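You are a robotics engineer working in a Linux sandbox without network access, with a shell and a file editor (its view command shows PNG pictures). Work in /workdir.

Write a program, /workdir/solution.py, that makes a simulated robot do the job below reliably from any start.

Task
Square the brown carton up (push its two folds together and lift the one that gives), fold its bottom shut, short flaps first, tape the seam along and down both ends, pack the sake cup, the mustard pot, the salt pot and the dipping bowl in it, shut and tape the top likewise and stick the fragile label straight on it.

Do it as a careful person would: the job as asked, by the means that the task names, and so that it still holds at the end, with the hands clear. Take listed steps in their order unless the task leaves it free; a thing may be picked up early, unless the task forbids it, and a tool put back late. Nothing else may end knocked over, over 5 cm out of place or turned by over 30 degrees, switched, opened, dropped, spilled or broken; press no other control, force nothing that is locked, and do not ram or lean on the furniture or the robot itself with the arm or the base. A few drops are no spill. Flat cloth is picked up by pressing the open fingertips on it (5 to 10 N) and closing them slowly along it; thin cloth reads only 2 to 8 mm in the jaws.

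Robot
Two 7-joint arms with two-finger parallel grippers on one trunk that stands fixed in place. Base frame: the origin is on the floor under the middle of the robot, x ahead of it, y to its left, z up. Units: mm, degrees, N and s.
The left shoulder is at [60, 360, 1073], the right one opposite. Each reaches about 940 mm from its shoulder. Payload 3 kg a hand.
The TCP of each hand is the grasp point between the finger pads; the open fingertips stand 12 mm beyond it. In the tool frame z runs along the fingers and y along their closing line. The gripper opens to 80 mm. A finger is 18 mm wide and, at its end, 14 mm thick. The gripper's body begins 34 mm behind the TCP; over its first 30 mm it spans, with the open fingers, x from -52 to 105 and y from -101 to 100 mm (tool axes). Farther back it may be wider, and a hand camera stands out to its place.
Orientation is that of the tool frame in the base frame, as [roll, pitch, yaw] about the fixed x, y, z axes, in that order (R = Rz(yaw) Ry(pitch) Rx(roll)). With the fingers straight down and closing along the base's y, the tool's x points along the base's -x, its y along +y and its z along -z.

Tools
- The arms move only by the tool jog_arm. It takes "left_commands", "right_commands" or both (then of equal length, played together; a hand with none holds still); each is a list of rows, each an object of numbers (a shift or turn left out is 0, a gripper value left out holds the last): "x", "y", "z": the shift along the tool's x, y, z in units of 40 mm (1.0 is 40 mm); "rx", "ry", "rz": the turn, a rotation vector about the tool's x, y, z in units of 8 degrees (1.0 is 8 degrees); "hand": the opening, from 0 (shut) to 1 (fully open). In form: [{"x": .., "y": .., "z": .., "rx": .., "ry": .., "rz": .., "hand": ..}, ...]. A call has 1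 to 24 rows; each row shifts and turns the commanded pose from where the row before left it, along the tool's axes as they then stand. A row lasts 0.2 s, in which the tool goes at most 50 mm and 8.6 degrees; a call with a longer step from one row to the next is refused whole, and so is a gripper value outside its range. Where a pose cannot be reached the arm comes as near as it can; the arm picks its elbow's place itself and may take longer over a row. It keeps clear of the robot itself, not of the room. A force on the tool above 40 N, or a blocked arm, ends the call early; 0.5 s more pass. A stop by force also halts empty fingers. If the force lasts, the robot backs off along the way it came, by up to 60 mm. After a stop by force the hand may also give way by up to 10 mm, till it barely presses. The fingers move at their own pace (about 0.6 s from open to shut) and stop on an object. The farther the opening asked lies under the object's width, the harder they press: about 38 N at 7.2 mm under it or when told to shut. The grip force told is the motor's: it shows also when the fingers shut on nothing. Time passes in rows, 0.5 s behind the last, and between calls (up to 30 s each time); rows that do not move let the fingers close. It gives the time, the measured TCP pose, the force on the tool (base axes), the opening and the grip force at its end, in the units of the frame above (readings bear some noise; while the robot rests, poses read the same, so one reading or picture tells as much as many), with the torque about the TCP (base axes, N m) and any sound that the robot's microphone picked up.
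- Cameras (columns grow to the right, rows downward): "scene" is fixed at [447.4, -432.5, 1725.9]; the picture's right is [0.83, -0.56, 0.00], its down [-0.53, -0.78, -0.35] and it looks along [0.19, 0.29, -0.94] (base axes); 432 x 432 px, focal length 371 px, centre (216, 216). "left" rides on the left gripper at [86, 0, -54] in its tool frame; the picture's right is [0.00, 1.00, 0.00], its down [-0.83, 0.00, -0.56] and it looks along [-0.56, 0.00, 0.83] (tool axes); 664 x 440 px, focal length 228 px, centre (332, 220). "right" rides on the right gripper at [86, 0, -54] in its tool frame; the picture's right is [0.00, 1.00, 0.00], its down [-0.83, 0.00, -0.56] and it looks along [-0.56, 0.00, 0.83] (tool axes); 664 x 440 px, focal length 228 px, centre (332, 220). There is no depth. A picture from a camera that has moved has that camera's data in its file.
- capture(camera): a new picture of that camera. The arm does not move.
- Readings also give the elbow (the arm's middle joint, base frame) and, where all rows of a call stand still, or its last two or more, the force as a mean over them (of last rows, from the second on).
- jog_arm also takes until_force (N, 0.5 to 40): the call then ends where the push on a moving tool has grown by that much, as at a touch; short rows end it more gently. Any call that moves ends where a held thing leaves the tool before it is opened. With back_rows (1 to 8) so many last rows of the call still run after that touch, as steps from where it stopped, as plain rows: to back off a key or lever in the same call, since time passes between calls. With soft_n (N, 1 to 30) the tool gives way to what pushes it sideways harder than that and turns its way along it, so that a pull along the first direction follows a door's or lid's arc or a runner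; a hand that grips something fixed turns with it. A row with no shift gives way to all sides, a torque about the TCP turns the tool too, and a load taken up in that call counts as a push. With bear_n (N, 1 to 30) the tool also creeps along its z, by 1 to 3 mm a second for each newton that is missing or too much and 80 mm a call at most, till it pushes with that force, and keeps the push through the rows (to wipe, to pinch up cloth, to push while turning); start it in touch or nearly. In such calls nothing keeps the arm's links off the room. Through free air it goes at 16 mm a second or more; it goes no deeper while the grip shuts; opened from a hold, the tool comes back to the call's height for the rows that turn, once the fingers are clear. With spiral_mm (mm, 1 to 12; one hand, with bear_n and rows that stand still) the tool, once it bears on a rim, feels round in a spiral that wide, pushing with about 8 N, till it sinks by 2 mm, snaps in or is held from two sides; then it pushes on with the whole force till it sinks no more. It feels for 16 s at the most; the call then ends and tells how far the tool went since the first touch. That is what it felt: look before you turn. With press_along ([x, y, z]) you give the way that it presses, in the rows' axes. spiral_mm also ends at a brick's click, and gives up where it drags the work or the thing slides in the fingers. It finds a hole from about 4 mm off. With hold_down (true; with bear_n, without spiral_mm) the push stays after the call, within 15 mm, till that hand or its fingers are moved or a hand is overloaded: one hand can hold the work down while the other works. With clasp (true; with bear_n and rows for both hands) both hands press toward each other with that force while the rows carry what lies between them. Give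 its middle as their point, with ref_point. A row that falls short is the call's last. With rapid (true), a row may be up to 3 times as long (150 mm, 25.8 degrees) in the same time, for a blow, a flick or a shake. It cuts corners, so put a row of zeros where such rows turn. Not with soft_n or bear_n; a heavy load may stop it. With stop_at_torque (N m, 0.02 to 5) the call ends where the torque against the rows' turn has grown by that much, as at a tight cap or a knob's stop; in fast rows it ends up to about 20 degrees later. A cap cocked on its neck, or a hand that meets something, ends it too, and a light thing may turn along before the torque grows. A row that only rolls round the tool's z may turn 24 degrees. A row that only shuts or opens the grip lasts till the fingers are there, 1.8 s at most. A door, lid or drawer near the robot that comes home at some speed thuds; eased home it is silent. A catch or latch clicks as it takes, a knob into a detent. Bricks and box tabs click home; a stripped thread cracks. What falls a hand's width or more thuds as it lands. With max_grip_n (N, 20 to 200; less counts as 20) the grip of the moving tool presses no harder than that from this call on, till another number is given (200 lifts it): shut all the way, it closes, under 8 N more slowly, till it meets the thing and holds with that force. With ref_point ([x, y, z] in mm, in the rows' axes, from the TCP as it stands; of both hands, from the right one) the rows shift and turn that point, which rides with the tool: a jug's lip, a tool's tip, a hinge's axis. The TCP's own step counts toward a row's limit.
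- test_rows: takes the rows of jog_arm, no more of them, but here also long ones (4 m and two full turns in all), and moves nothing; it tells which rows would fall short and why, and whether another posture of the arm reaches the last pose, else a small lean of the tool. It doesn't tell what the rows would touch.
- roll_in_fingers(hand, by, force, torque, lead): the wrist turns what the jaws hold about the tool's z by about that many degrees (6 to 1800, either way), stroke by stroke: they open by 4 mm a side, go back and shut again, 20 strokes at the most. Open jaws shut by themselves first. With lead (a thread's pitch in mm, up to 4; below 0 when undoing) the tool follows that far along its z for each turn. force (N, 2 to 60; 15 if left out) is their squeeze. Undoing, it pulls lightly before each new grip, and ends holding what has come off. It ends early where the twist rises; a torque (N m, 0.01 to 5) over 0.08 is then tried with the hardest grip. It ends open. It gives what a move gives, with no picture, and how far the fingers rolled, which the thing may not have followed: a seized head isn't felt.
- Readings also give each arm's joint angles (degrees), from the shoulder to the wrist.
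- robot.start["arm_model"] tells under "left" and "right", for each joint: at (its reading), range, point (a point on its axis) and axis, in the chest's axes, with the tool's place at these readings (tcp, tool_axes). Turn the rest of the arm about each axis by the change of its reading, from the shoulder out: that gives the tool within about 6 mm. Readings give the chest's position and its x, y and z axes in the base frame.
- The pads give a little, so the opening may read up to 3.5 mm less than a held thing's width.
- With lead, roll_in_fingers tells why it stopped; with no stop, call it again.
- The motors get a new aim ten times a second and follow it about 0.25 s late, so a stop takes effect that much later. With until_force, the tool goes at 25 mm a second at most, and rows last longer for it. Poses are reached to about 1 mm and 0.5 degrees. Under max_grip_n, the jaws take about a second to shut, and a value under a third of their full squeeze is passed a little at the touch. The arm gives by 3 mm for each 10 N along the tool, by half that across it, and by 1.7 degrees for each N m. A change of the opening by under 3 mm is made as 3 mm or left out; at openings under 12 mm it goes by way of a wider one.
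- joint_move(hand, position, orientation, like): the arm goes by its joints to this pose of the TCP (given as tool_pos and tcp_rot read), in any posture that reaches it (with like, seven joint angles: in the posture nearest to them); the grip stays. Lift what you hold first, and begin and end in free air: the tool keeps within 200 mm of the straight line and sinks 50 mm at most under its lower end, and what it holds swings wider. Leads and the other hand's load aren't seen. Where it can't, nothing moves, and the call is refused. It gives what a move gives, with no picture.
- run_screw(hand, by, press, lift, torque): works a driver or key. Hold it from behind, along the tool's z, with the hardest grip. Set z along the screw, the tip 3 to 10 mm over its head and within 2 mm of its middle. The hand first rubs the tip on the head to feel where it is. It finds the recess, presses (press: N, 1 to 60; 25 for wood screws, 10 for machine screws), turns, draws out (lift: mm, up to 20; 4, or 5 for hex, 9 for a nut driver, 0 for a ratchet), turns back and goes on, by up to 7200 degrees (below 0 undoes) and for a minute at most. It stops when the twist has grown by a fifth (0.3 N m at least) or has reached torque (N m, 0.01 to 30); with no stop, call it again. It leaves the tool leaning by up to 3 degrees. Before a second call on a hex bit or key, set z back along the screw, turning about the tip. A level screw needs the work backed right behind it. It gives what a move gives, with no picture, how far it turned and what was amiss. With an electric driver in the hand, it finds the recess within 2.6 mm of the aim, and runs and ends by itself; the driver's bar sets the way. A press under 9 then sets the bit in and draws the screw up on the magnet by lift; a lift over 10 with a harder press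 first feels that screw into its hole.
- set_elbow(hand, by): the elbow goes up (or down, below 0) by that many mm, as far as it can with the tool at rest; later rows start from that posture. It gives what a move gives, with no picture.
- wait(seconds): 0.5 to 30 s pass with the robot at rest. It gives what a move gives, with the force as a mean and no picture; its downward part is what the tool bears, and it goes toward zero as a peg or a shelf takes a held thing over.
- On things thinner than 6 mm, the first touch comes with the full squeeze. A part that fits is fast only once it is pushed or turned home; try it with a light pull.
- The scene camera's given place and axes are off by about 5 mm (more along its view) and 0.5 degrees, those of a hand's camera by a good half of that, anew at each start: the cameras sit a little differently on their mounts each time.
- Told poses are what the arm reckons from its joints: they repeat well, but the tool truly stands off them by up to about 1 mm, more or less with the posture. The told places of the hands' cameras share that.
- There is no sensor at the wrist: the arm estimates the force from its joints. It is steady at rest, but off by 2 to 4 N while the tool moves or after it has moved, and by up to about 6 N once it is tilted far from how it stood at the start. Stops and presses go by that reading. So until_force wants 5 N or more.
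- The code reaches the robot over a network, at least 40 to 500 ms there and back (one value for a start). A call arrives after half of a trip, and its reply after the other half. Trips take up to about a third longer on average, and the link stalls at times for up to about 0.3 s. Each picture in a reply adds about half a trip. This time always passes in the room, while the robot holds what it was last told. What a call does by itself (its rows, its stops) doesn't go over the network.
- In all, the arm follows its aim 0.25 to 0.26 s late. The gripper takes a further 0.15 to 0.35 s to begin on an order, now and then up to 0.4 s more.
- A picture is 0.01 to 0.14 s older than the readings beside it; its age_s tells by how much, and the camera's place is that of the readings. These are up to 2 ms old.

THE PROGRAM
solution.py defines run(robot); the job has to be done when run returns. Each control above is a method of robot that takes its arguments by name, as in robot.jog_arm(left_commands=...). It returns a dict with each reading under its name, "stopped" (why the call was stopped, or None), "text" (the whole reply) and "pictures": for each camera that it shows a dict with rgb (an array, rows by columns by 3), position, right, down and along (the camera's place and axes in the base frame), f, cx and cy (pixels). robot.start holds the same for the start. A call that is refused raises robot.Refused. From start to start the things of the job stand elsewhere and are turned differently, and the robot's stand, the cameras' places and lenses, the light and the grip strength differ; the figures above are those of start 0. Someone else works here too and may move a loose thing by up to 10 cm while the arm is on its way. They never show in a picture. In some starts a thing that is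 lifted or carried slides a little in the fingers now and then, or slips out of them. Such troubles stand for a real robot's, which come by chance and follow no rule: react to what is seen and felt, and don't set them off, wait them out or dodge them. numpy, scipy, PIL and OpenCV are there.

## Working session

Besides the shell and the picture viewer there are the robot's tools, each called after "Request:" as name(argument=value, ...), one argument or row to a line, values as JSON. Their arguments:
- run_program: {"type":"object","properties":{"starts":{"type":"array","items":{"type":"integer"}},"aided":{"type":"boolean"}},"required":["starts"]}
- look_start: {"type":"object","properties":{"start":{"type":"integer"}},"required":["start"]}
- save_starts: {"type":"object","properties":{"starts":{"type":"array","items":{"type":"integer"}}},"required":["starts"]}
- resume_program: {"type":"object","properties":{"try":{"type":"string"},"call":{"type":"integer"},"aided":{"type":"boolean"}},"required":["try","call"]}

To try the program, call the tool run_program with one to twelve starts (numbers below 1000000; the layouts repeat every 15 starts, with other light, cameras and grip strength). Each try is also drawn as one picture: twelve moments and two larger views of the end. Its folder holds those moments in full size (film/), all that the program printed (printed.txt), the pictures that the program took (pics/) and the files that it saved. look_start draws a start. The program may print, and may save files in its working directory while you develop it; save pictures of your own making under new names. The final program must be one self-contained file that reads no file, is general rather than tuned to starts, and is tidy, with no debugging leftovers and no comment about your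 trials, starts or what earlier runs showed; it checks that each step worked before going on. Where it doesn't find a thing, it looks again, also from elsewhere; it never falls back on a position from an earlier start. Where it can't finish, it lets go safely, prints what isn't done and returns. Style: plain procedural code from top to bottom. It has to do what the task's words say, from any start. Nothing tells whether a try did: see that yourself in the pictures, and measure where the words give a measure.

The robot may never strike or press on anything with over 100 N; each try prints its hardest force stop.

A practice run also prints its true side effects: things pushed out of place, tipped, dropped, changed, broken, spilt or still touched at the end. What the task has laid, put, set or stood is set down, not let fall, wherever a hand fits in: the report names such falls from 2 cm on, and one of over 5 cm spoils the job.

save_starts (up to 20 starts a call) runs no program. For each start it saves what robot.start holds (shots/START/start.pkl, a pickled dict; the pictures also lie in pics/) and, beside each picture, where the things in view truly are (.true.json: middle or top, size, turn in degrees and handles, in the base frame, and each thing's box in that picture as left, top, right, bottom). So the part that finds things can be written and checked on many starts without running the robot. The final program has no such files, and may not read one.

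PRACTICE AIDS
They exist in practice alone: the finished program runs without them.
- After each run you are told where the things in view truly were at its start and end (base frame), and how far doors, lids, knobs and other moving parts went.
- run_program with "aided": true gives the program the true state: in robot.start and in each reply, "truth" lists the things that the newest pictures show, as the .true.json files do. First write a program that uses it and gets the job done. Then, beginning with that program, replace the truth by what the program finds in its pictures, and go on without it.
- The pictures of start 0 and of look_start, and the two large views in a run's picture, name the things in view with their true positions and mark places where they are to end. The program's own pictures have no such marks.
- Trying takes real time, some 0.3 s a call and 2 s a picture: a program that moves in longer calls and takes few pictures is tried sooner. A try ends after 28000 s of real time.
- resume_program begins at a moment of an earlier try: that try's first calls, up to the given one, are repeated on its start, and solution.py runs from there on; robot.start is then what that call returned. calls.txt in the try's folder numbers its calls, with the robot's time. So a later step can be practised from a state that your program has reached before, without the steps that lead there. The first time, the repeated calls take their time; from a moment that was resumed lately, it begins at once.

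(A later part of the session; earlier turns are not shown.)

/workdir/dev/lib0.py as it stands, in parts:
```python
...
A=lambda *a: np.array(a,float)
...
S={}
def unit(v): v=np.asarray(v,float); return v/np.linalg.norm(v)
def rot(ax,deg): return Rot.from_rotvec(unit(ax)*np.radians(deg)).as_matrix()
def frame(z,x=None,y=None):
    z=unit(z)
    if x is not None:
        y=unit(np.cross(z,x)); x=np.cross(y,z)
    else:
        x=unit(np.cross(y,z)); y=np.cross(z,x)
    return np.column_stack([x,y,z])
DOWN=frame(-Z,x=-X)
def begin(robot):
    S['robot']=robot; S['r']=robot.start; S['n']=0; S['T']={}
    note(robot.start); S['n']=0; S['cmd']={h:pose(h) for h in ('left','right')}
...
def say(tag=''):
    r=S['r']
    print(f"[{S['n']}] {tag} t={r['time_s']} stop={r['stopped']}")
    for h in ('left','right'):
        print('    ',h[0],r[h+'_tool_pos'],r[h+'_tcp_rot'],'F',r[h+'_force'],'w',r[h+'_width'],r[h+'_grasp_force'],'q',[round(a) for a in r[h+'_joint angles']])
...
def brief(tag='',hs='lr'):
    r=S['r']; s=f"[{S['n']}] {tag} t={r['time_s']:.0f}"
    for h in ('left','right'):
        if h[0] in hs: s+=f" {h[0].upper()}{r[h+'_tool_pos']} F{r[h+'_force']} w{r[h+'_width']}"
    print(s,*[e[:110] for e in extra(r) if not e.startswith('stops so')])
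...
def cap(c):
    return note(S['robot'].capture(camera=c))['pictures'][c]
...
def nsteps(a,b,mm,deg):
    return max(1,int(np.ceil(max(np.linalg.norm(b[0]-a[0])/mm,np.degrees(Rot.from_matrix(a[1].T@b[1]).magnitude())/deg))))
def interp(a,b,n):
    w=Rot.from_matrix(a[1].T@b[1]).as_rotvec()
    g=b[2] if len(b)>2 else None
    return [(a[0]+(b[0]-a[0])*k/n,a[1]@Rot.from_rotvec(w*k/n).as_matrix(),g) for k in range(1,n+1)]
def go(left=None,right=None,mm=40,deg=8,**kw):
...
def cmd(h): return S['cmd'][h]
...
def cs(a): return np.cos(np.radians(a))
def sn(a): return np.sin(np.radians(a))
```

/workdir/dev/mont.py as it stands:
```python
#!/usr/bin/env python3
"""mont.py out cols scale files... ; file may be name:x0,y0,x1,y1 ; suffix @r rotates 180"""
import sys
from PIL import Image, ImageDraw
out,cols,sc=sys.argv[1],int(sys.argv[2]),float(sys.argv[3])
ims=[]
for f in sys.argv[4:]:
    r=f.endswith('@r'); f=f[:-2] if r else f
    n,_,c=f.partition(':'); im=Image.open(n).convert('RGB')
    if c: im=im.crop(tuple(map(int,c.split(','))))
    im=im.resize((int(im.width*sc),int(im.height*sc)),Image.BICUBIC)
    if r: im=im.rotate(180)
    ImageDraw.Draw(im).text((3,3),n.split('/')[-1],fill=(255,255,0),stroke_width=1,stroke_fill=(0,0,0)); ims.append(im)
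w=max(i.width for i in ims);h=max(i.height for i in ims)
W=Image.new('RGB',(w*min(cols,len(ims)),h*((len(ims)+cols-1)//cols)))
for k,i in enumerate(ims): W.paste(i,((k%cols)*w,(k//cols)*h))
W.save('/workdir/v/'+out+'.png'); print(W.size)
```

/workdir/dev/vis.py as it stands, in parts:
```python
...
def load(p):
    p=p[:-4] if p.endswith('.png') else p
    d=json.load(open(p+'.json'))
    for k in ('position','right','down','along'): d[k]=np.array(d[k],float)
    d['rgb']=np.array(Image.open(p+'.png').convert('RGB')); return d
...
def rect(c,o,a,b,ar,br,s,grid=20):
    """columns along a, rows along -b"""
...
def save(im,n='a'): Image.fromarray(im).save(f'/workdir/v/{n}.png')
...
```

View /workdir/v/a.png

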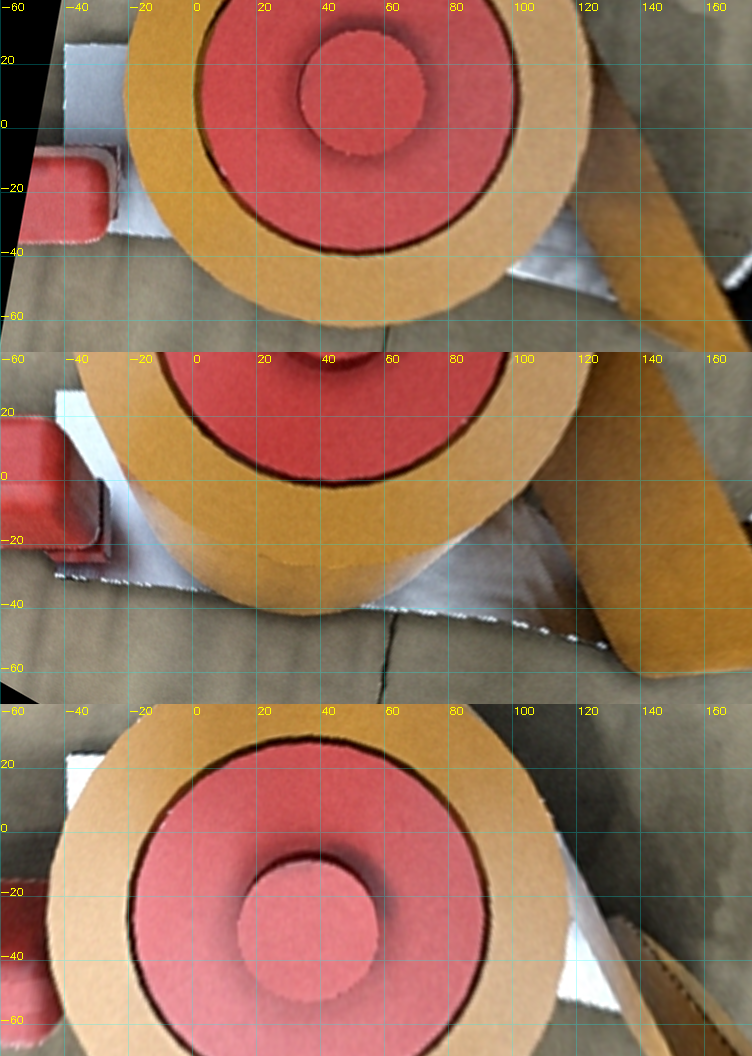

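```bash
cd /workdir/dev && cat > kin.py <<'EOF'
import numpy as np, pickle
from lib0 import *
AM=pickle.load(open('/workdir/shots/0/start.pkl','rb'))['arm_model']
CH=A(0,0,1073.2)
def rod(k,a):
    K=np.array([[0,-k[2],k[1]],[k[2],0,-k[0]],[-k[1],k[0],0]]); return np.eye(3)+np.sin(a)*K+(1-np.cos(a))*K@K
M={h:dict(at=np.array(m['at']),pt=np.array(m['point'])+CH,ax=np.array([unit(a) for a in m['axis']]),tcp=np.array(m['tcp'])+CH,R=np.array(m['tool_axes']).T,lim=np.array(m['range'])) for h,m in AM.items()}
def fk(h,q):
    m=M[h]; R=np.eye(3); t=np.zeros(3); P=[];K=[]
    for i in range(7):
        P.append(R@m['pt'][i]+t); K.append(R@m['ax'][i])
        Q=rod(m['ax'][i],np.radians(q[i]-m['at'][i])); t=t+R@(m['pt'][i]-Q@m['pt'][i]); R=R@Q
    return R@m['tcp']+t,R@m['R'],np.array(P),np.array(K)
HOME=A(10,10,0,110,0,60,0)
def ik(h,p,R,q=None,it=60,pull=0.0):
    q=HOME.copy() if q is None else np.array(q,float); lim=M[h]['lim']
    for i in range(it):
        pp,RR,P,K=fk(h,q)
        e=np.r_[(p-pp)/300,Rot.from_matrix(R@RR.T).as_rotvec()]
        if np.linalg.norm(e)<1e-3: break
        J=np.vstack([np.cross(K,pp-P).T/300,K.T]); W=np.ones(7)
        for _ in range(2):
            Jw=J*W; dq=np.degrees(Jw.T@np.linalg.solve(Jw@Jw.T+1e-3*np.eye(6),e))
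            bad=((q<=lim[:,0]+1e-6)&(dq<0))|((q>=lim[:,1]-1e-6)&(dq>0))
            if not bad.any(): break
            W[bad]=0
        dq*=min(1,20/max(abs(dq).max(),1e-9)); q=np.clip(q+dq,lim[:,0],lim[:,1])
    return q,np.linalg.norm(e)*300
def margin(h,q):
    l=M[h]['lim'].copy(); l[3,0]=27
    return min((q-l[:,0]).min(),(l[:,1]-q).min())
def track(h,poses,q=None):
    q=HOME.copy() if q is None else q; out=[]
    cur=fk(h,q)[:2]
    for b in poses:
        worst=0;mg=99
        for p,R,_ in interp(cur,b,nsteps(cur,b,40,8)):
            q,e=ik(h,p,R,q); worst=max(worst,e); mg=min(mg,margin(h,q))
        out.append((q,worst,mg)); cur=b
    return out
if __name__=='__main__':
    print(fk('right',[59,37,-27,118,-29,6,69])[0],fk('left',[35,58,-32,69,-1,59,93])[0])
    # top taping: travel direction angle td, box centre, grip tilt g
    def gunpose(roller,t,up,lam,g,ga=-60):
        f=-up*cs(lam)-t*sn(lam); b=-t*cs(lam)+up*sn(lam); n=np.cross(f,b)
        R=frame(-n*cs(g)+f*sn(g),y=b)
        return roller+f*(ga-143)+b*33,R
    for g in (0,30,50):
      for c in (A(680,-100,840),A(680,-280,840)):
        for td in (180,150,120,90,60):
            t=rot(Z,td)@X
            P=[gunpose(c-t*117+Z*40,t,Z,10,g),gunpose(c-t*117-Z*50,t,Z,10,g),gunpose(c-t*105+Z*12,t,Z,15,g),gunpose(c+t*105+Z*12,t,Z,50,g),gunpose(c+t*117-Z*60,t,Z,50,g)]
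            o=track('right',P)
            print(g,c[1],td,' | '.join(f"{e:.0f}/{m:.0f}" for q,e,m in o),o[1][0].round(),o[4][0].round(),P[4][0].round())
EOF
python3 kin.py
```

```text
[602.48152409   1.03298093 827.90303385] [811.41560418 242.90176695 872.40671124]
0 -100.0 180 0/40 | 0/45 | 0/51 | 0/24 | 0/24 [-5. 54. 15. 72. 82. 80. 45.] [-12.  14.  21. 149.  96.  83. -33.] [ 429. -100.  936.]
0 -100.0 150 0/53 | 0/51 | 0/50 | 0/12 | 0/11 [ -5.  35.  13. 102. 113.  62.  26.] [  9.  16.  26. 147. 153.  70. -48.] [462.  26. 936.]
0 -100.0 120 0/13 | 0/11 | 0/8 | 120/0 | 7/0 [  0.  22.   9. 121. 153.  54.   3.] [ -30.   99.   77.  123.  163.   64. -134.] [554. 118. 936.]
0 -100.0 90 33/0 | 52/0 | 38/0 | 55/0 | 100/0 [ 99.  99. -85. 122. 164.  21. 105.] [ 80.  99. -75.  46. 150. -33.  70.] [680. 151. 936.]
0 -100.0 60 0/39 | 0/39 | 0/42 | 0/1 | 20/0 [  30.   14.    3.  134. -115.   77.  -38.] [  23.   91.   68.   40. -164.   91. -125.] [806. 118. 936.]
0 -280.0 180 0/35 | 0/41 | 0/48 | 0/27 | 0/27 [-16.  56.   9.  68.  78.  95.  47.] [-27.  15.   6. 146.  70.  95. -32.] [ 429. -280.  936.]
0 -280.0 150 0/63 | 0/63 | 0/63 | 0/12 | 0/13 [-17.  36.   5. 100. 101.  76.  32.] [ -8.   7.  15. 160. 125.  81. -40.] [ 462. -154.  936.]
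0 -280.0 120 0/34 | 0/31 | 0/30 | 14/0 | 0/0 [-12.  22.   1. 122. 133.  63.  15.] [ -63.   99.   72.  140.  157.   49. -135.] [554. -62. 936.]
0 -280.0 90 28/0 | 47/0 | 43/0 | 112/0 | 14/0 [-89.  76.  80. 134. 164.  46. -74.] [ -38.   99.   77.  120.  164.   84. -133.] [680. -29. 936.]
0 -280.0 60 0/30 | 0/27 | 0/29 | 0/36 | 0/46 [  15.    7.   -6.  145. -137.   68.  -28.] [  30.   53.    4.   80. -112.   72.  -95.] [806. -62. 936.]
30 -100.0 180 0/49 | 0/51 | 0/57 | 0/15 | 0/15 [ 4. 42.  7. 79. 66. 61. 57.] [  5.  -4.  18. 159. 128.  55. -33.] [ 429. -100.  936.]
30 -100.0 150 0/55 | 0/59 | 0/62 | 0/0 | 10/0 [  6.  29.   7. 100.  90.  33.  51.] [143.  99. -77. 141. 164.  40.  61.] [462.  26. 936.]
30 -100.0 120 0/37 | 0/24 | 0/20 | 0/0 | 0/0 [ 17.  22.  -1. 107. 140.  12.  24.] [107.  79. -69.  88. 164. -16.  45.] [554. 118. 936.]
30 -100.0 90 0/48 | 0/35 | 0/45 | 0/49 | 0/44 [  13.   12.   -0.  122. -129.   21.  -51.] [  45.   54.   10.   71.  -89.   71. -113.] [680. 151. 936.]
30 -100.0 60 0/45 | 0/44 | 0/47 | 76/1 | 89/1 [ 20.   8.   6. 130. -88.  51. -62.] [  60.   89.  -68.   28.    0.   81. -137.] [806. 118. 936.]
30 -280.0 180 0/47 | 0/50 | 0/57 | 0/11 | 0/10 [-7. 42.  1. 79. 63. 76. 51.] [-11.  -7.  -2. 163.  92.  68. -29.] [ 429. -280.  936.]
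30 -280.0 150 0/59 | 0/63 | 0/65 | 0/7 | 0/0 [ -5.  27.  -1. 102.  83.  50.  50.] [  6.  -7.  19. 161. 164.  47. -45.] [ 462. -154.  936.]
30 -280.0 120 0/56 | 0/50 | 0/50 | 0/0 | 0/0 [ -0.  18.  -2. 116. 114.  26.  39.] [121.  84. -75. 126. 164.  12.  53.] [554. -62. 936.]
30 -280.0 90 0/0 | 0/0 | 0/9 | 0/31 | 0/55 [ -33.   12.   28.  121. -164.   14.  -32.] [  11.   37.   32.  107. -109.   71. -101.] [680. -29. 936.]
30 -280.0 60 0/37 | 0/36 | 0/38 | 0/34 | 0/27 [   7.    2.   -5.  137. -110.   35.  -57.] [  32.   64.    6.   54.  -79.   83. -118.] [806. -62. 936.]
50 -100.0 180 0/39 | 0/42 | 0/48 | 0/20 | 0/9 [12. 39.  2. 80. 47. 52. 73.] [ 12.  -8.  23. 156. 155.  32. -44.] [ 429. -100.  936.]
50 -100.0 150 0/22 | 0/25 | 0/28 | 0/0 | 0/0 [ 14.  28.   1. 100.  54.  26.  87.] [129.  60. -74. 127. 164.   6.  24.] [462.  26. 936.]
50 -100.0 120 0/0 | 0/5 | 0/1 | 293/0 | 313/0 [ 57.  28. -42. 112.  76.  14. 101.] [134.  64. -73. 112.  86.  -3. 119.] [554. 118. 936.]
50 -100.0 90 0/50 | 0/49 | 0/51 | 0/21 | 0/13 [  10.   12.    1.  124.  -70.   16. -109.] [  48.   69.   10.   40.  -69.   87. -132.] [680. 151. 936.]
50 -100.0 60 0/51 | 0/48 | 0/52 | 142/-11 | 151/-11 [ 16.   7.   7. 126. -60.  44. -86.] [  52.   87.  -52.   16.    1.  103. -137.] [806. 118. 936.]
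50 -280.0 180 0/51 | 0/54 | 0/60 | 0/6 | 0/5 [ 1. 36. -3. 83. 49. 63. 60.] [  3. -18.  -2. 169. 114.  43. -31.] [ 429. -280.  936.]
50 -280.0 150 0/37 | 0/41 | 0/46 | 0/0 | 0/0 [  2.  26.  -5. 102.  58.  39.  72.] [-45. -56.  94. 155. 164.  28.  15.] [ 462. -154.  936.]
50 -280.0 120 0/11 | 0/17 | 0/16 | 31/0 | 44/0 [  4.  18.  -3. 117.  65.  13.  88.] [123.  85. -75. 130.  98.  14. 119.] [554. -62. 936.]
50 -280.0 90 0/41 | 0/31 | 0/37 | 0/46 | 0/62 [   6.   11.  -17.  129.  -62.   -2. -130.] [  37.   37.    4.   95.  -73.   67. -116.] [680. -29. 936.]
50 -280.0 60 0/40 | 0/39 | 0/41 | 21/-19 | 29/-19 [  4.   2.  -4. 135. -70.  27. -94.] [  39.   89.  -58.    8.    0.   99. -141.] [806. -62. 936.]
```

```bash
cd /workdir/dev && cat > e3.py <<'EOF'
GA=-55
def gunpose(roller,t,up,lam):
    f=-up*cs(lam)-t*sn(lam); b=-t*cs(lam)+up*sn(lam); n=np.cross(f,b)
    return roller+f*(GA-143)+b*33,frame(-n,y=b)
def gstate():
    for t in S['r'].get('truth',[]):
        if 'tape' in t['name']: print('      ',t)
def run(robot):
    begin(robot)
    t=S['T']['brown carton']; c=A(*t['centre']); c[2]=740
    u=rot(Z,t['yaw'])@X
    RL=frame(-Z*cs(20)+u*sn(20),x=-u)
    go(right=(A(740,-480,950),DOWN),left=(c-u*70+Z*60,RL)); cap('right')
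    g=S['T']['red tape gun']; f=rot(Z,g['yaw'])@X; b=np.cross(Z,f)
    p=A(*g['centre'])+f*GA-b*17; R=frame(-Z,y=b)
    go(right=(p+Z*60,R,50),left=(c-u*70+Z*18,RL),mm=20)
    go(right=(p,R),mm=15); brief('at')
    go(right=(p,R,0)); brief('grip'); say()
    go(right=(p+Z*100,R),mm=15); brief('lift'); print(S['r']['right_torque']); cap('right'); gstate()
    r0=A(830,-230,752.5+12)
    go(right=gunpose(r0+Z*40,-X,Z,30)); brief('over'); cap('right'); cap('left');gstate()
    go(right=gunpose(r0-Z*15,-X,Z,30),mm=4,until_force=8); brief('touch'); gstate()
    dz=cmd('right')[0][2]-gunpose(r0,-X,Z,30)[0][2]; print('dz',dz)
    r0=r0+Z*(dz-3)
    go(right=gunpose(r0,-X,Z,30)); brief('press')
    for d in (10,30,60,100,140):
        go(right=gunpose(r0-X*d,-X,Z,30),mm=5); brief(f'd{d}')
    cap('right'); cap('left'); gstate()
    for h in (10,25):
        go(right=gunpose(r0-X*140+Z*h,-X,Z,30),mm=5); brief(f'h{h}')
    cap('left'); 
    go(right=gunpose(r0-X*180+Z*25,-X,Z,30),mm=5); brief(f'far')
    cap('left'); 
    go(right=gunpose(r0-X*180,-X,Z,30),mm=5); brief(f'down')
    cap('left'); gstate()
    for l in (0,-20,-35):
        go(right=gunpose(r0-X*180,-X,Z,l),mm=10); brief(f'lam{l}')
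    cap('left'); cap('right'); gstate()
    for d,h in ((200,0),(220,0),(240,0),(245,-10)):
        go(right=gunpose(r0-X*d+Z*h,-X,Z,-36),mm=5); brief(f'd{d}')
    cap('left'); cap('right'); gstate()
EOF
./mk lib0.py e3.py
```

```text
built
```

Request:
run_program(
  starts=[13],
  aided=true,
)

```text
start 13: the program ran to its end; ended at 53 s after 37 calls; force stops 0; side effects: pk carton left is still touched; pk carton left bottom is still touched; pk carton left top is still touched; pk gun is still touched; picture: runs/008_start13/film.png
truly, at the start (base frame, mm): brown carton middle [731.0, -73.0, 742.0], turned -93.0 degrees; sake cup middle [625.0, 235.0, 760.0], turned 134.0 degrees; brown carton inside top [686.0, -71.0, 818.0], turned -93.0 degrees; mustard pot middle [718.0, 243.0, 761.0], turned -49.0 degrees; salt pot middle [894.0, 91.0, 759.0], turned -24.0 degrees; dipping bowl middle [649.0, 121.0, 757.0], turned 172.0 degrees; fragile label middle [862.0, 282.0, 815.0], turned -81.0 degrees; brown carton back bottom flap middle [634.0, -218.0, 751.0], turned to 0.0 degrees (shut 90.0, open 0.0); brown carton front bottom flap middle [642.0, -68.0, 742.0], turned to 0.0 degrees (shut 90.0, open 0.0); brown carton left bottom flap middle [648.0, -39.0, 748.0], turned to 0.0 degrees (shut 90.0, open 0.0); brown carton back wall middle [723.0, -223.0, 751.0], turned to 178.0 degrees (shut 90.0, open 0.0); brown carton left wall middle [733.0, -43.0, 748.0], turned to 2.0 degrees (shut 90.0, open 0.0); brown carton back top flap middle [811.0, -228.0, 751.0], turned to 0.0 degrees (shut 90.0, open 0.0); label feeder middle [887.0, 286.0, 777.0], turned -81.0 degrees; brown carton left top flap middle [817.0, -48.0, 748.0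], turned to 0.0 degrees (shut 90.0, open 0.0); brown carton front top flap middle [820.0, -78.0, 742.0], turned to 0.0 degrees (shut 90.0, open 0.0)
truly, at the end (base frame, mm): brown carton middle [732.0, -74.0, 742.0], turned -93.0 degrees; brown carton inside top [688.0, -72.0, 819.0], turned -93.0 degrees; mustard pot middle [718.0, 243.0, 761.0], turned -49.0 degrees; salt pot middle [894.0, 91.0, 759.0], turned -24.0 degrees; dipping bowl middle [649.0, 121.0, 757.0], turned 172.0 degrees; fragile label middle [862.0, 282.0, 815.0], turned -81.0 degrees; brown carton left wall middle [734.0, -43.0, 749.0], turned to 2.0 degrees (shut 90.0, open 0.0); red tape gun middle [711.0, -230.0, 841.0], turned 180.0 degrees; brown carton left bottom flap middle [649.0, -39.0, 749.0], turned to 0.0 degrees (shut 90.0, open 0.0); brown carton left top flap middle [819.0, -48.0, 749.0], turned to 0.0 degrees (shut 90.0, open 0.0); brown carton front bottom flap middle [644.0, -69.0, 742.0], turned to 0.0 degrees (shut 90.0, open 0.0); brown carton front top flap middle [821.0, -78.0, 742.0], turned to 0.0 degrees (shut 90.0, open 0.0); brown carton back wall middle [725.0, -223.0, 751.0], turned to 178.0 degrees (shut 90.0, open 0.0); brown carton back top flap middle [814.0, -228.0, 750.0], turned to 0.5 degrees (shut 90.0, open 0.0); brown carton back bottom flap middle [636.0, -219.0, 750.0], turned to 0.5 degrees (shut 90.0, open 0.0); label feeder middle [887.0, 286.0, 777.0], turned -81.0 degrees
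truly, parts that move: brown carton back bottom flap turns from 90 (shut) to 0 (open) degrees: 0 at the start, 0 to 0.5 on the way, 0.5 at the end; brown carton front bottom flap turns from 90 (shut) to 0 (open) degrees: 0 at the start, 0 to 0 on the way, 0 at the end; brown carton left bottom flap turns from 90 (shut) to 0 (open) degrees: 0 at the start, 0 to 0 on the way, 0 at the end; brown carton back wall turns from 90 (shut) to 0 (open) degrees: 178 at the start, 178 to 178 on the way, 178 at the end; brown carton left wall turns from 90 (shut) to 0 (open) degrees: 2 at the start, 2 to 2 on the way, 2 at the end; brown carton back top flap turns from 90 (shut) to 0 (open) degrees: 0 at the start, 0 to 0.6 on the way, 0.5 at the end; brown carton left top flap turns from 90 (shut) to 0 (open) degrees: 0 at the start, 0 to 0 on the way, 0 at the end; brown carton front top flap turns from 90 (shut) to 0 (open) degrees: 0 at the start, 0 to 0 on the way, 0 at the end
[1.0, -0.4, -0.7] w79.9 R[750.1, -230.7, 949.0] F[-1.8, -2.3, 1.3] w21.8
[14] d30 t=24 L[735.9, -2.5, 763.5] F[0.7, -0.2, -0.7] w79.9 R[730.6, -230.2, 949.2] F[-3.1, -2.5, -0.1] w21.8
[15] d60 t=26 L[735.9, -2.5, 763.6] F[0.6, -0.2, -0.5] w79.9 R[700.4, -230.2, 949.3] F[-2.8, -2.5, 0.5] w21.8
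[16] d100 t=28 L[735.9, -2.5, 763.6] F[0.6, 0.0, -0.7] w79.9 R[660.8, -229.9, 949.6] F[-4.2, -2.4, 0.8] w21.8
[17] d140 t=30 L[735.9, -2.5, 763.6] F[0.8, -0.2, -0.9] w79.9 R[620.8, -230.0, 949.9] F[-3.0, -2.8, 0.5] w21.8
       {'name': 'red tape gun', 'centre': [663.0, -230.0, 912.0], 'size': [307.0, 125.0, 58.0], 'yaw': -1.0, 'tilt': 90, 'foot_top_z': [748.0, 1076.0], 'handles': [[601.0, -230.0, 984.0]]}
[20] h10 t=32 L[735.6, -2.5, 763.1] F[0.5, 0.4, -2.0] w79.9 R[620.4, -230.4, 957.7] F[-3.6, -3.8, -7.5] w22.1
[21] h25 t=34 L[735.6, -2.6, 763.2] F[0.5, 0.2, -2.5] w79.9 R[620.6, -229.9, 973.1] F[-3.2, -4.0, -6.9] w22.1
[23] far t=36 L[735.6, -2.6, 763.1] F[0.5, 0.5, -2.0] w79.9 R[581.5, -230.4, 973.3] F[-2.4, -2.6, -8.2] w22.1
[25] down t=38 L[735.6, -2.6, 763.5] F[0.4, 0.2, -1.3] w79.9 R[580.8, -229.5, 950.4] F[-4.1, -1.9, -0.9] w22.1
       {'name': 'red tape gun', 'centre': [623.0, -230.0, 912.0], 'size': [307.0, 125.0, 58.0], 'yaw': -1.0, 'tilt': 90, 'foot_top_z': [748.0, 1076.0], 'handles': [[561.0, -229.0, 984.0]]}
[27] lam0 t=41 L[735.7, -2.8, 763.9] F[1.3, -1.0, 0.7] w79.9 R[684.0, -230.1, 959.4] F[-4.8, -4.3, 1.6] w21.8
[28] lam-20 t=44 L[735.6, -2.7, 763.6] F[0.1, -1.5, -0.7] w79.9 R[749.4, -230.4, 934.3] F[-4.4, -3.7, -1.5] w21.8
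[29] lam-35 t=45 L[735.7, -2.8, 763.7] F[0.5, -1.3, -1.2] w79.9 R[790.7, -230.6, 901.7] F[-4.3, -3.3, -2.6] w21.8
       {'name': 'red tape gun', 'centre': [772.0, -231.0, 848.0], 'size': [307.0, 125.0, 58.0], 'yaw': -179.0, 'tilt': 90, 'foot_top_z': [687.0, 1008.0], 'handles': [[814.0, -230.0, 933.0]]}
[32] d200 t=48 L[735.7, -2.7, 763.1] F[0.3, -0.7, -0.8] w79.9 R[773.6, -230.5, 899.0] F[-3.8, -3.3, -3.5] w21.8
[33] d220 t=49 L[735.7, -2.8, 763.2] F[0.7, -0.7, -1.5] w79.9 R[753.8, -230.6, 899.3] F[-4.3, -2.0, -4.6] w21.8
[34] d240 t=50 L[735.7, -2.8, 763.2] F[0.8, -1.0, -1.7] w79.9 R[733.6, -230.2, 899.2] F[-4.8, -3.4, -5.2] w21.8
[35] d245 t=52 L[735.6, -2.8, 763.8] F[0.5, -1.0, -0.3] w79.9 R[730.6, -230.6, 895.0] F[-2.7, -4.9, 5.1] w21.8
       {'name': 'red tape gun', 'centre': [711.0, -230.0, 841.0], 'size': [307.0, 125.0, 58.0], 'yaw': 180.0, 'tilt': 90, 'foot_top_z': [681.0, 1001.0], 'handles': [[754.0, -231.0, 926.0]]}
```

```bash
cd /workdir/runs/008_start13; head -16 printed.txt | cut -c1-220; cd pics; ../../../dev/mont.py a 3 0.95 $(ls *.png | grep -v ^000 | tail -n +2 | sed 's/$/@r/')
```

```text
[4] at t=9 L[735.4, -2.8, 762.8] F[-2.1, -0.5, 6.1] w79.9 R[767.1, -496.0, 768.8] F[-1.1, -2.0, -0.5] w50.0
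[5] grip t=10 L[735.4, -2.8, 762.8] F[-2.3, 0.0, 6.7] w79.9 R[766.3, -496.1, 768.8] F[-0.3, -2.0, -0.9] w22.1
[5]  t=10.2 stop=None
     l [735.4, -2.8, 762.8] [-180.0, 19.9, 87.2] F [-2.3, 0.0, 6.7] w 79.9 0.1 q [10, 64, 22, 72, 0, 40, -73]
     r [766.3, -496.1, 768.8] [-179.9, -0.1, -179.0] F [-0.3, -2.0, -0.9] w 22.1 42.6 q [-7, 54, -5, 82, 6, 45, -15]
[6] lift t=12 L[735.5, -2.8, 762.8] F[-2.1, -0.1, 6.4] w79.9 R[766.0, -496.1, 868.2] F[-0.6, -2.3, -2.9] w22.1
[0.14, 0.25, 0.07]
       {'name': 'red tape gun', 'centre': [820.0, -477.0, 868.0], 'size': [307.0, 125.0, 58.0], 'yaw': 1.0, 'tilt': 0, 'foot_top_z': [839.0, 897.0], 'handles': [[727.0, -496.0, 868.0]]}
[8] over t=16 L[735.6, -2.8, 762.8] F[-1.4, -0.4, 6.3] w79.9 R[759.5, -229.9, 992.3] F[-4.6, -2.7, -7.8] w22.1
       {'name': 'red tape gun', 'centre': [802.0, -230.0, 954.0], 'size': [307.0, 125.0, 58.0], 'yaw': 0.0, 'tilt': 90, 'foot_top_z': [790.0, 1118.0], 'handles': [[740.0, -230.0, 1026.0]]}
[11] touch t=20 L[735.8, -2.6, 763.1] F[0.0, 0.1, -1.7] w79.9 R[759.3, -229.4, 948.9] F[-3.2, -1.8, -3.8] w21.8 stopped in row 14 (right hand): the force on the tool changed by as much as was asked; the commanded pose no
       {'name': 'red tape gun', 'centre': [802.0, -229.0, 911.0], 'size': [307.0, 125.0, 58.0], 'yaw': 0.0, 'tilt': 90, 'foot_top_z': [748.0, 1075.0], 'handles': [[740.0, -229.0, 983.0]]}
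dz -3.5730299493188795
[12] press t=21 L[735.9, -2.5, 763.9] F[0.8, 0.1, -0.4] w79.9 R[760.1, -230.0, 949.0] F[-4.0, -1.9, 2.4] w21.8
[13] d10 t=22 L[735.9, -2.5, 763.5] F[1.0, -0.4, -0.7] w79.9 R[750.1, -230.7, 949.0] F[-1.8, -2.3, 1.3] w21.8
[14] d30 t=24 L[735.9, -2.5, 763.5] F[0.7, -0.2, -0.7] w79.9 R[730.6, -230.2, 949.2] F[-3.1, -2.5, -0.1] w21.8
(1890, 1672)
```

View /workdir/v/a.png

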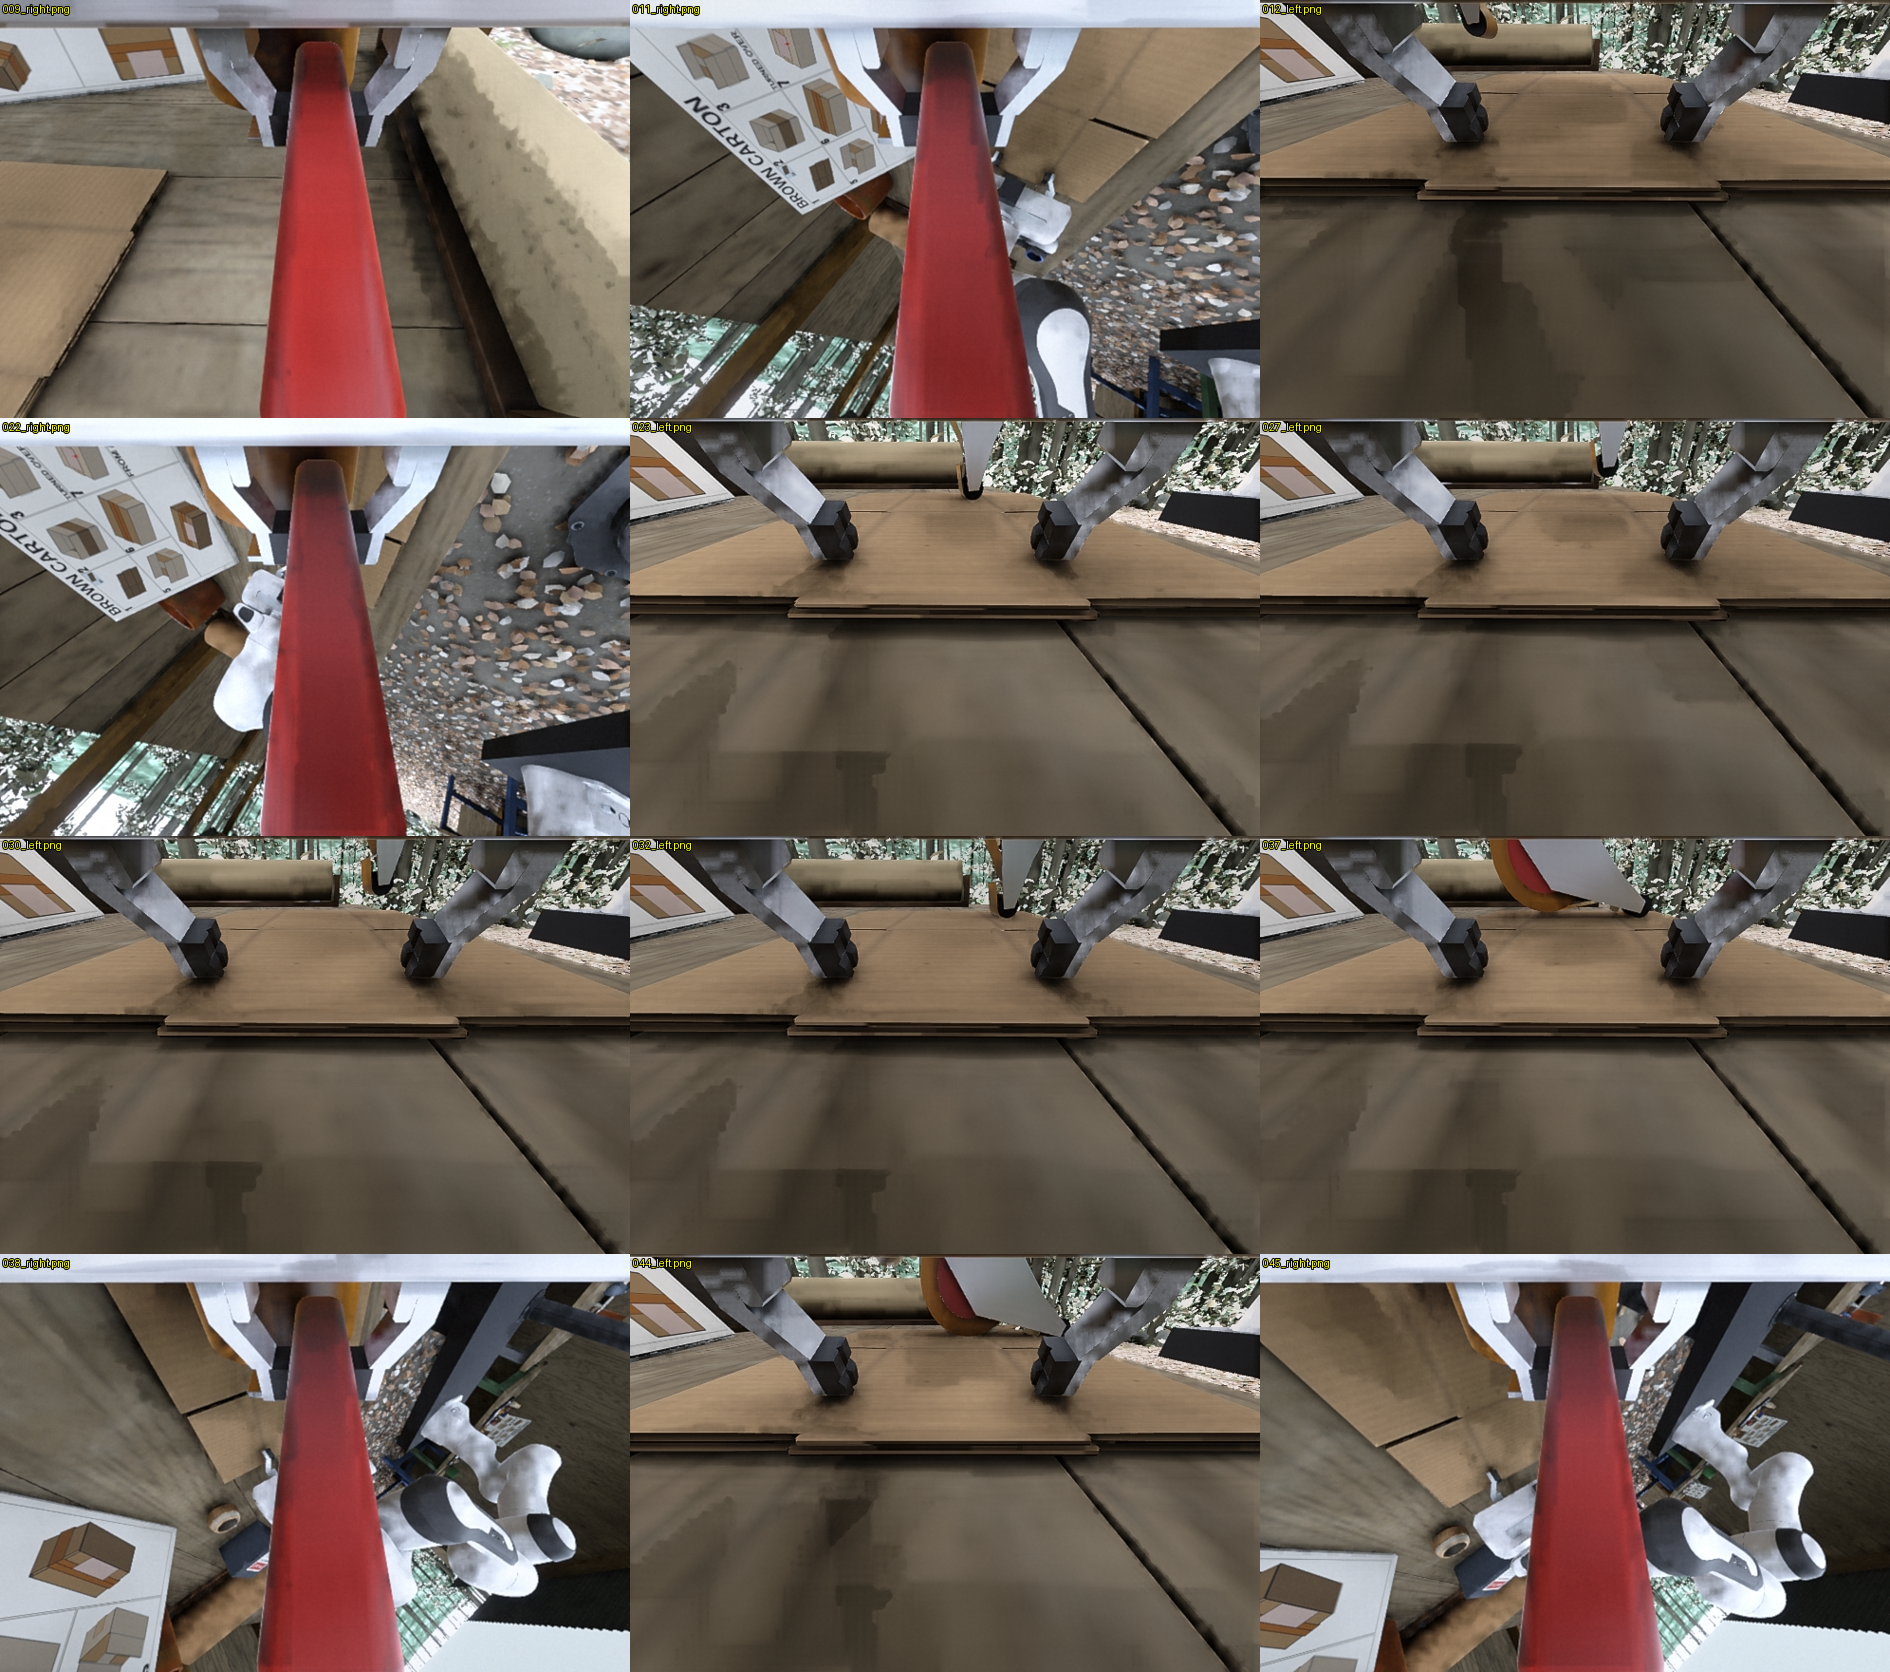

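```bash
cd /workdir/dev && python3 -c "
from vis import *
X,Y,Z=np.eye(3)
ims=[]
for s in range(15):
    im=rect(load(f'../shots/{s}/pics/000_scene'),[0,0,745],-Y,X,(-500,800),(480,1100),.5,100)
    r=rect(load(f'../shots/{s}/pics/000_right'),[0,0,745],-Y,X,(-500,800),(480,1100),.5,100)
    m=cv2.erode((rect(load(f'../shots/{s}/pics/000_scene'),[0,0,745],-Y,X,(-500,800),(480,1100),.5,0).sum(2)>0).astype('uint8'),np.ones((3,3)))==0
    im[m]=r[m]; cv2.putText(im,str(s),(30,40),0,1,(255,255,255),2); ims.append(im)
save(np.vstack([np.hstack(ims[i:i+3]) for i in range(0,15,3)]))"
```

```text
(no output)
```

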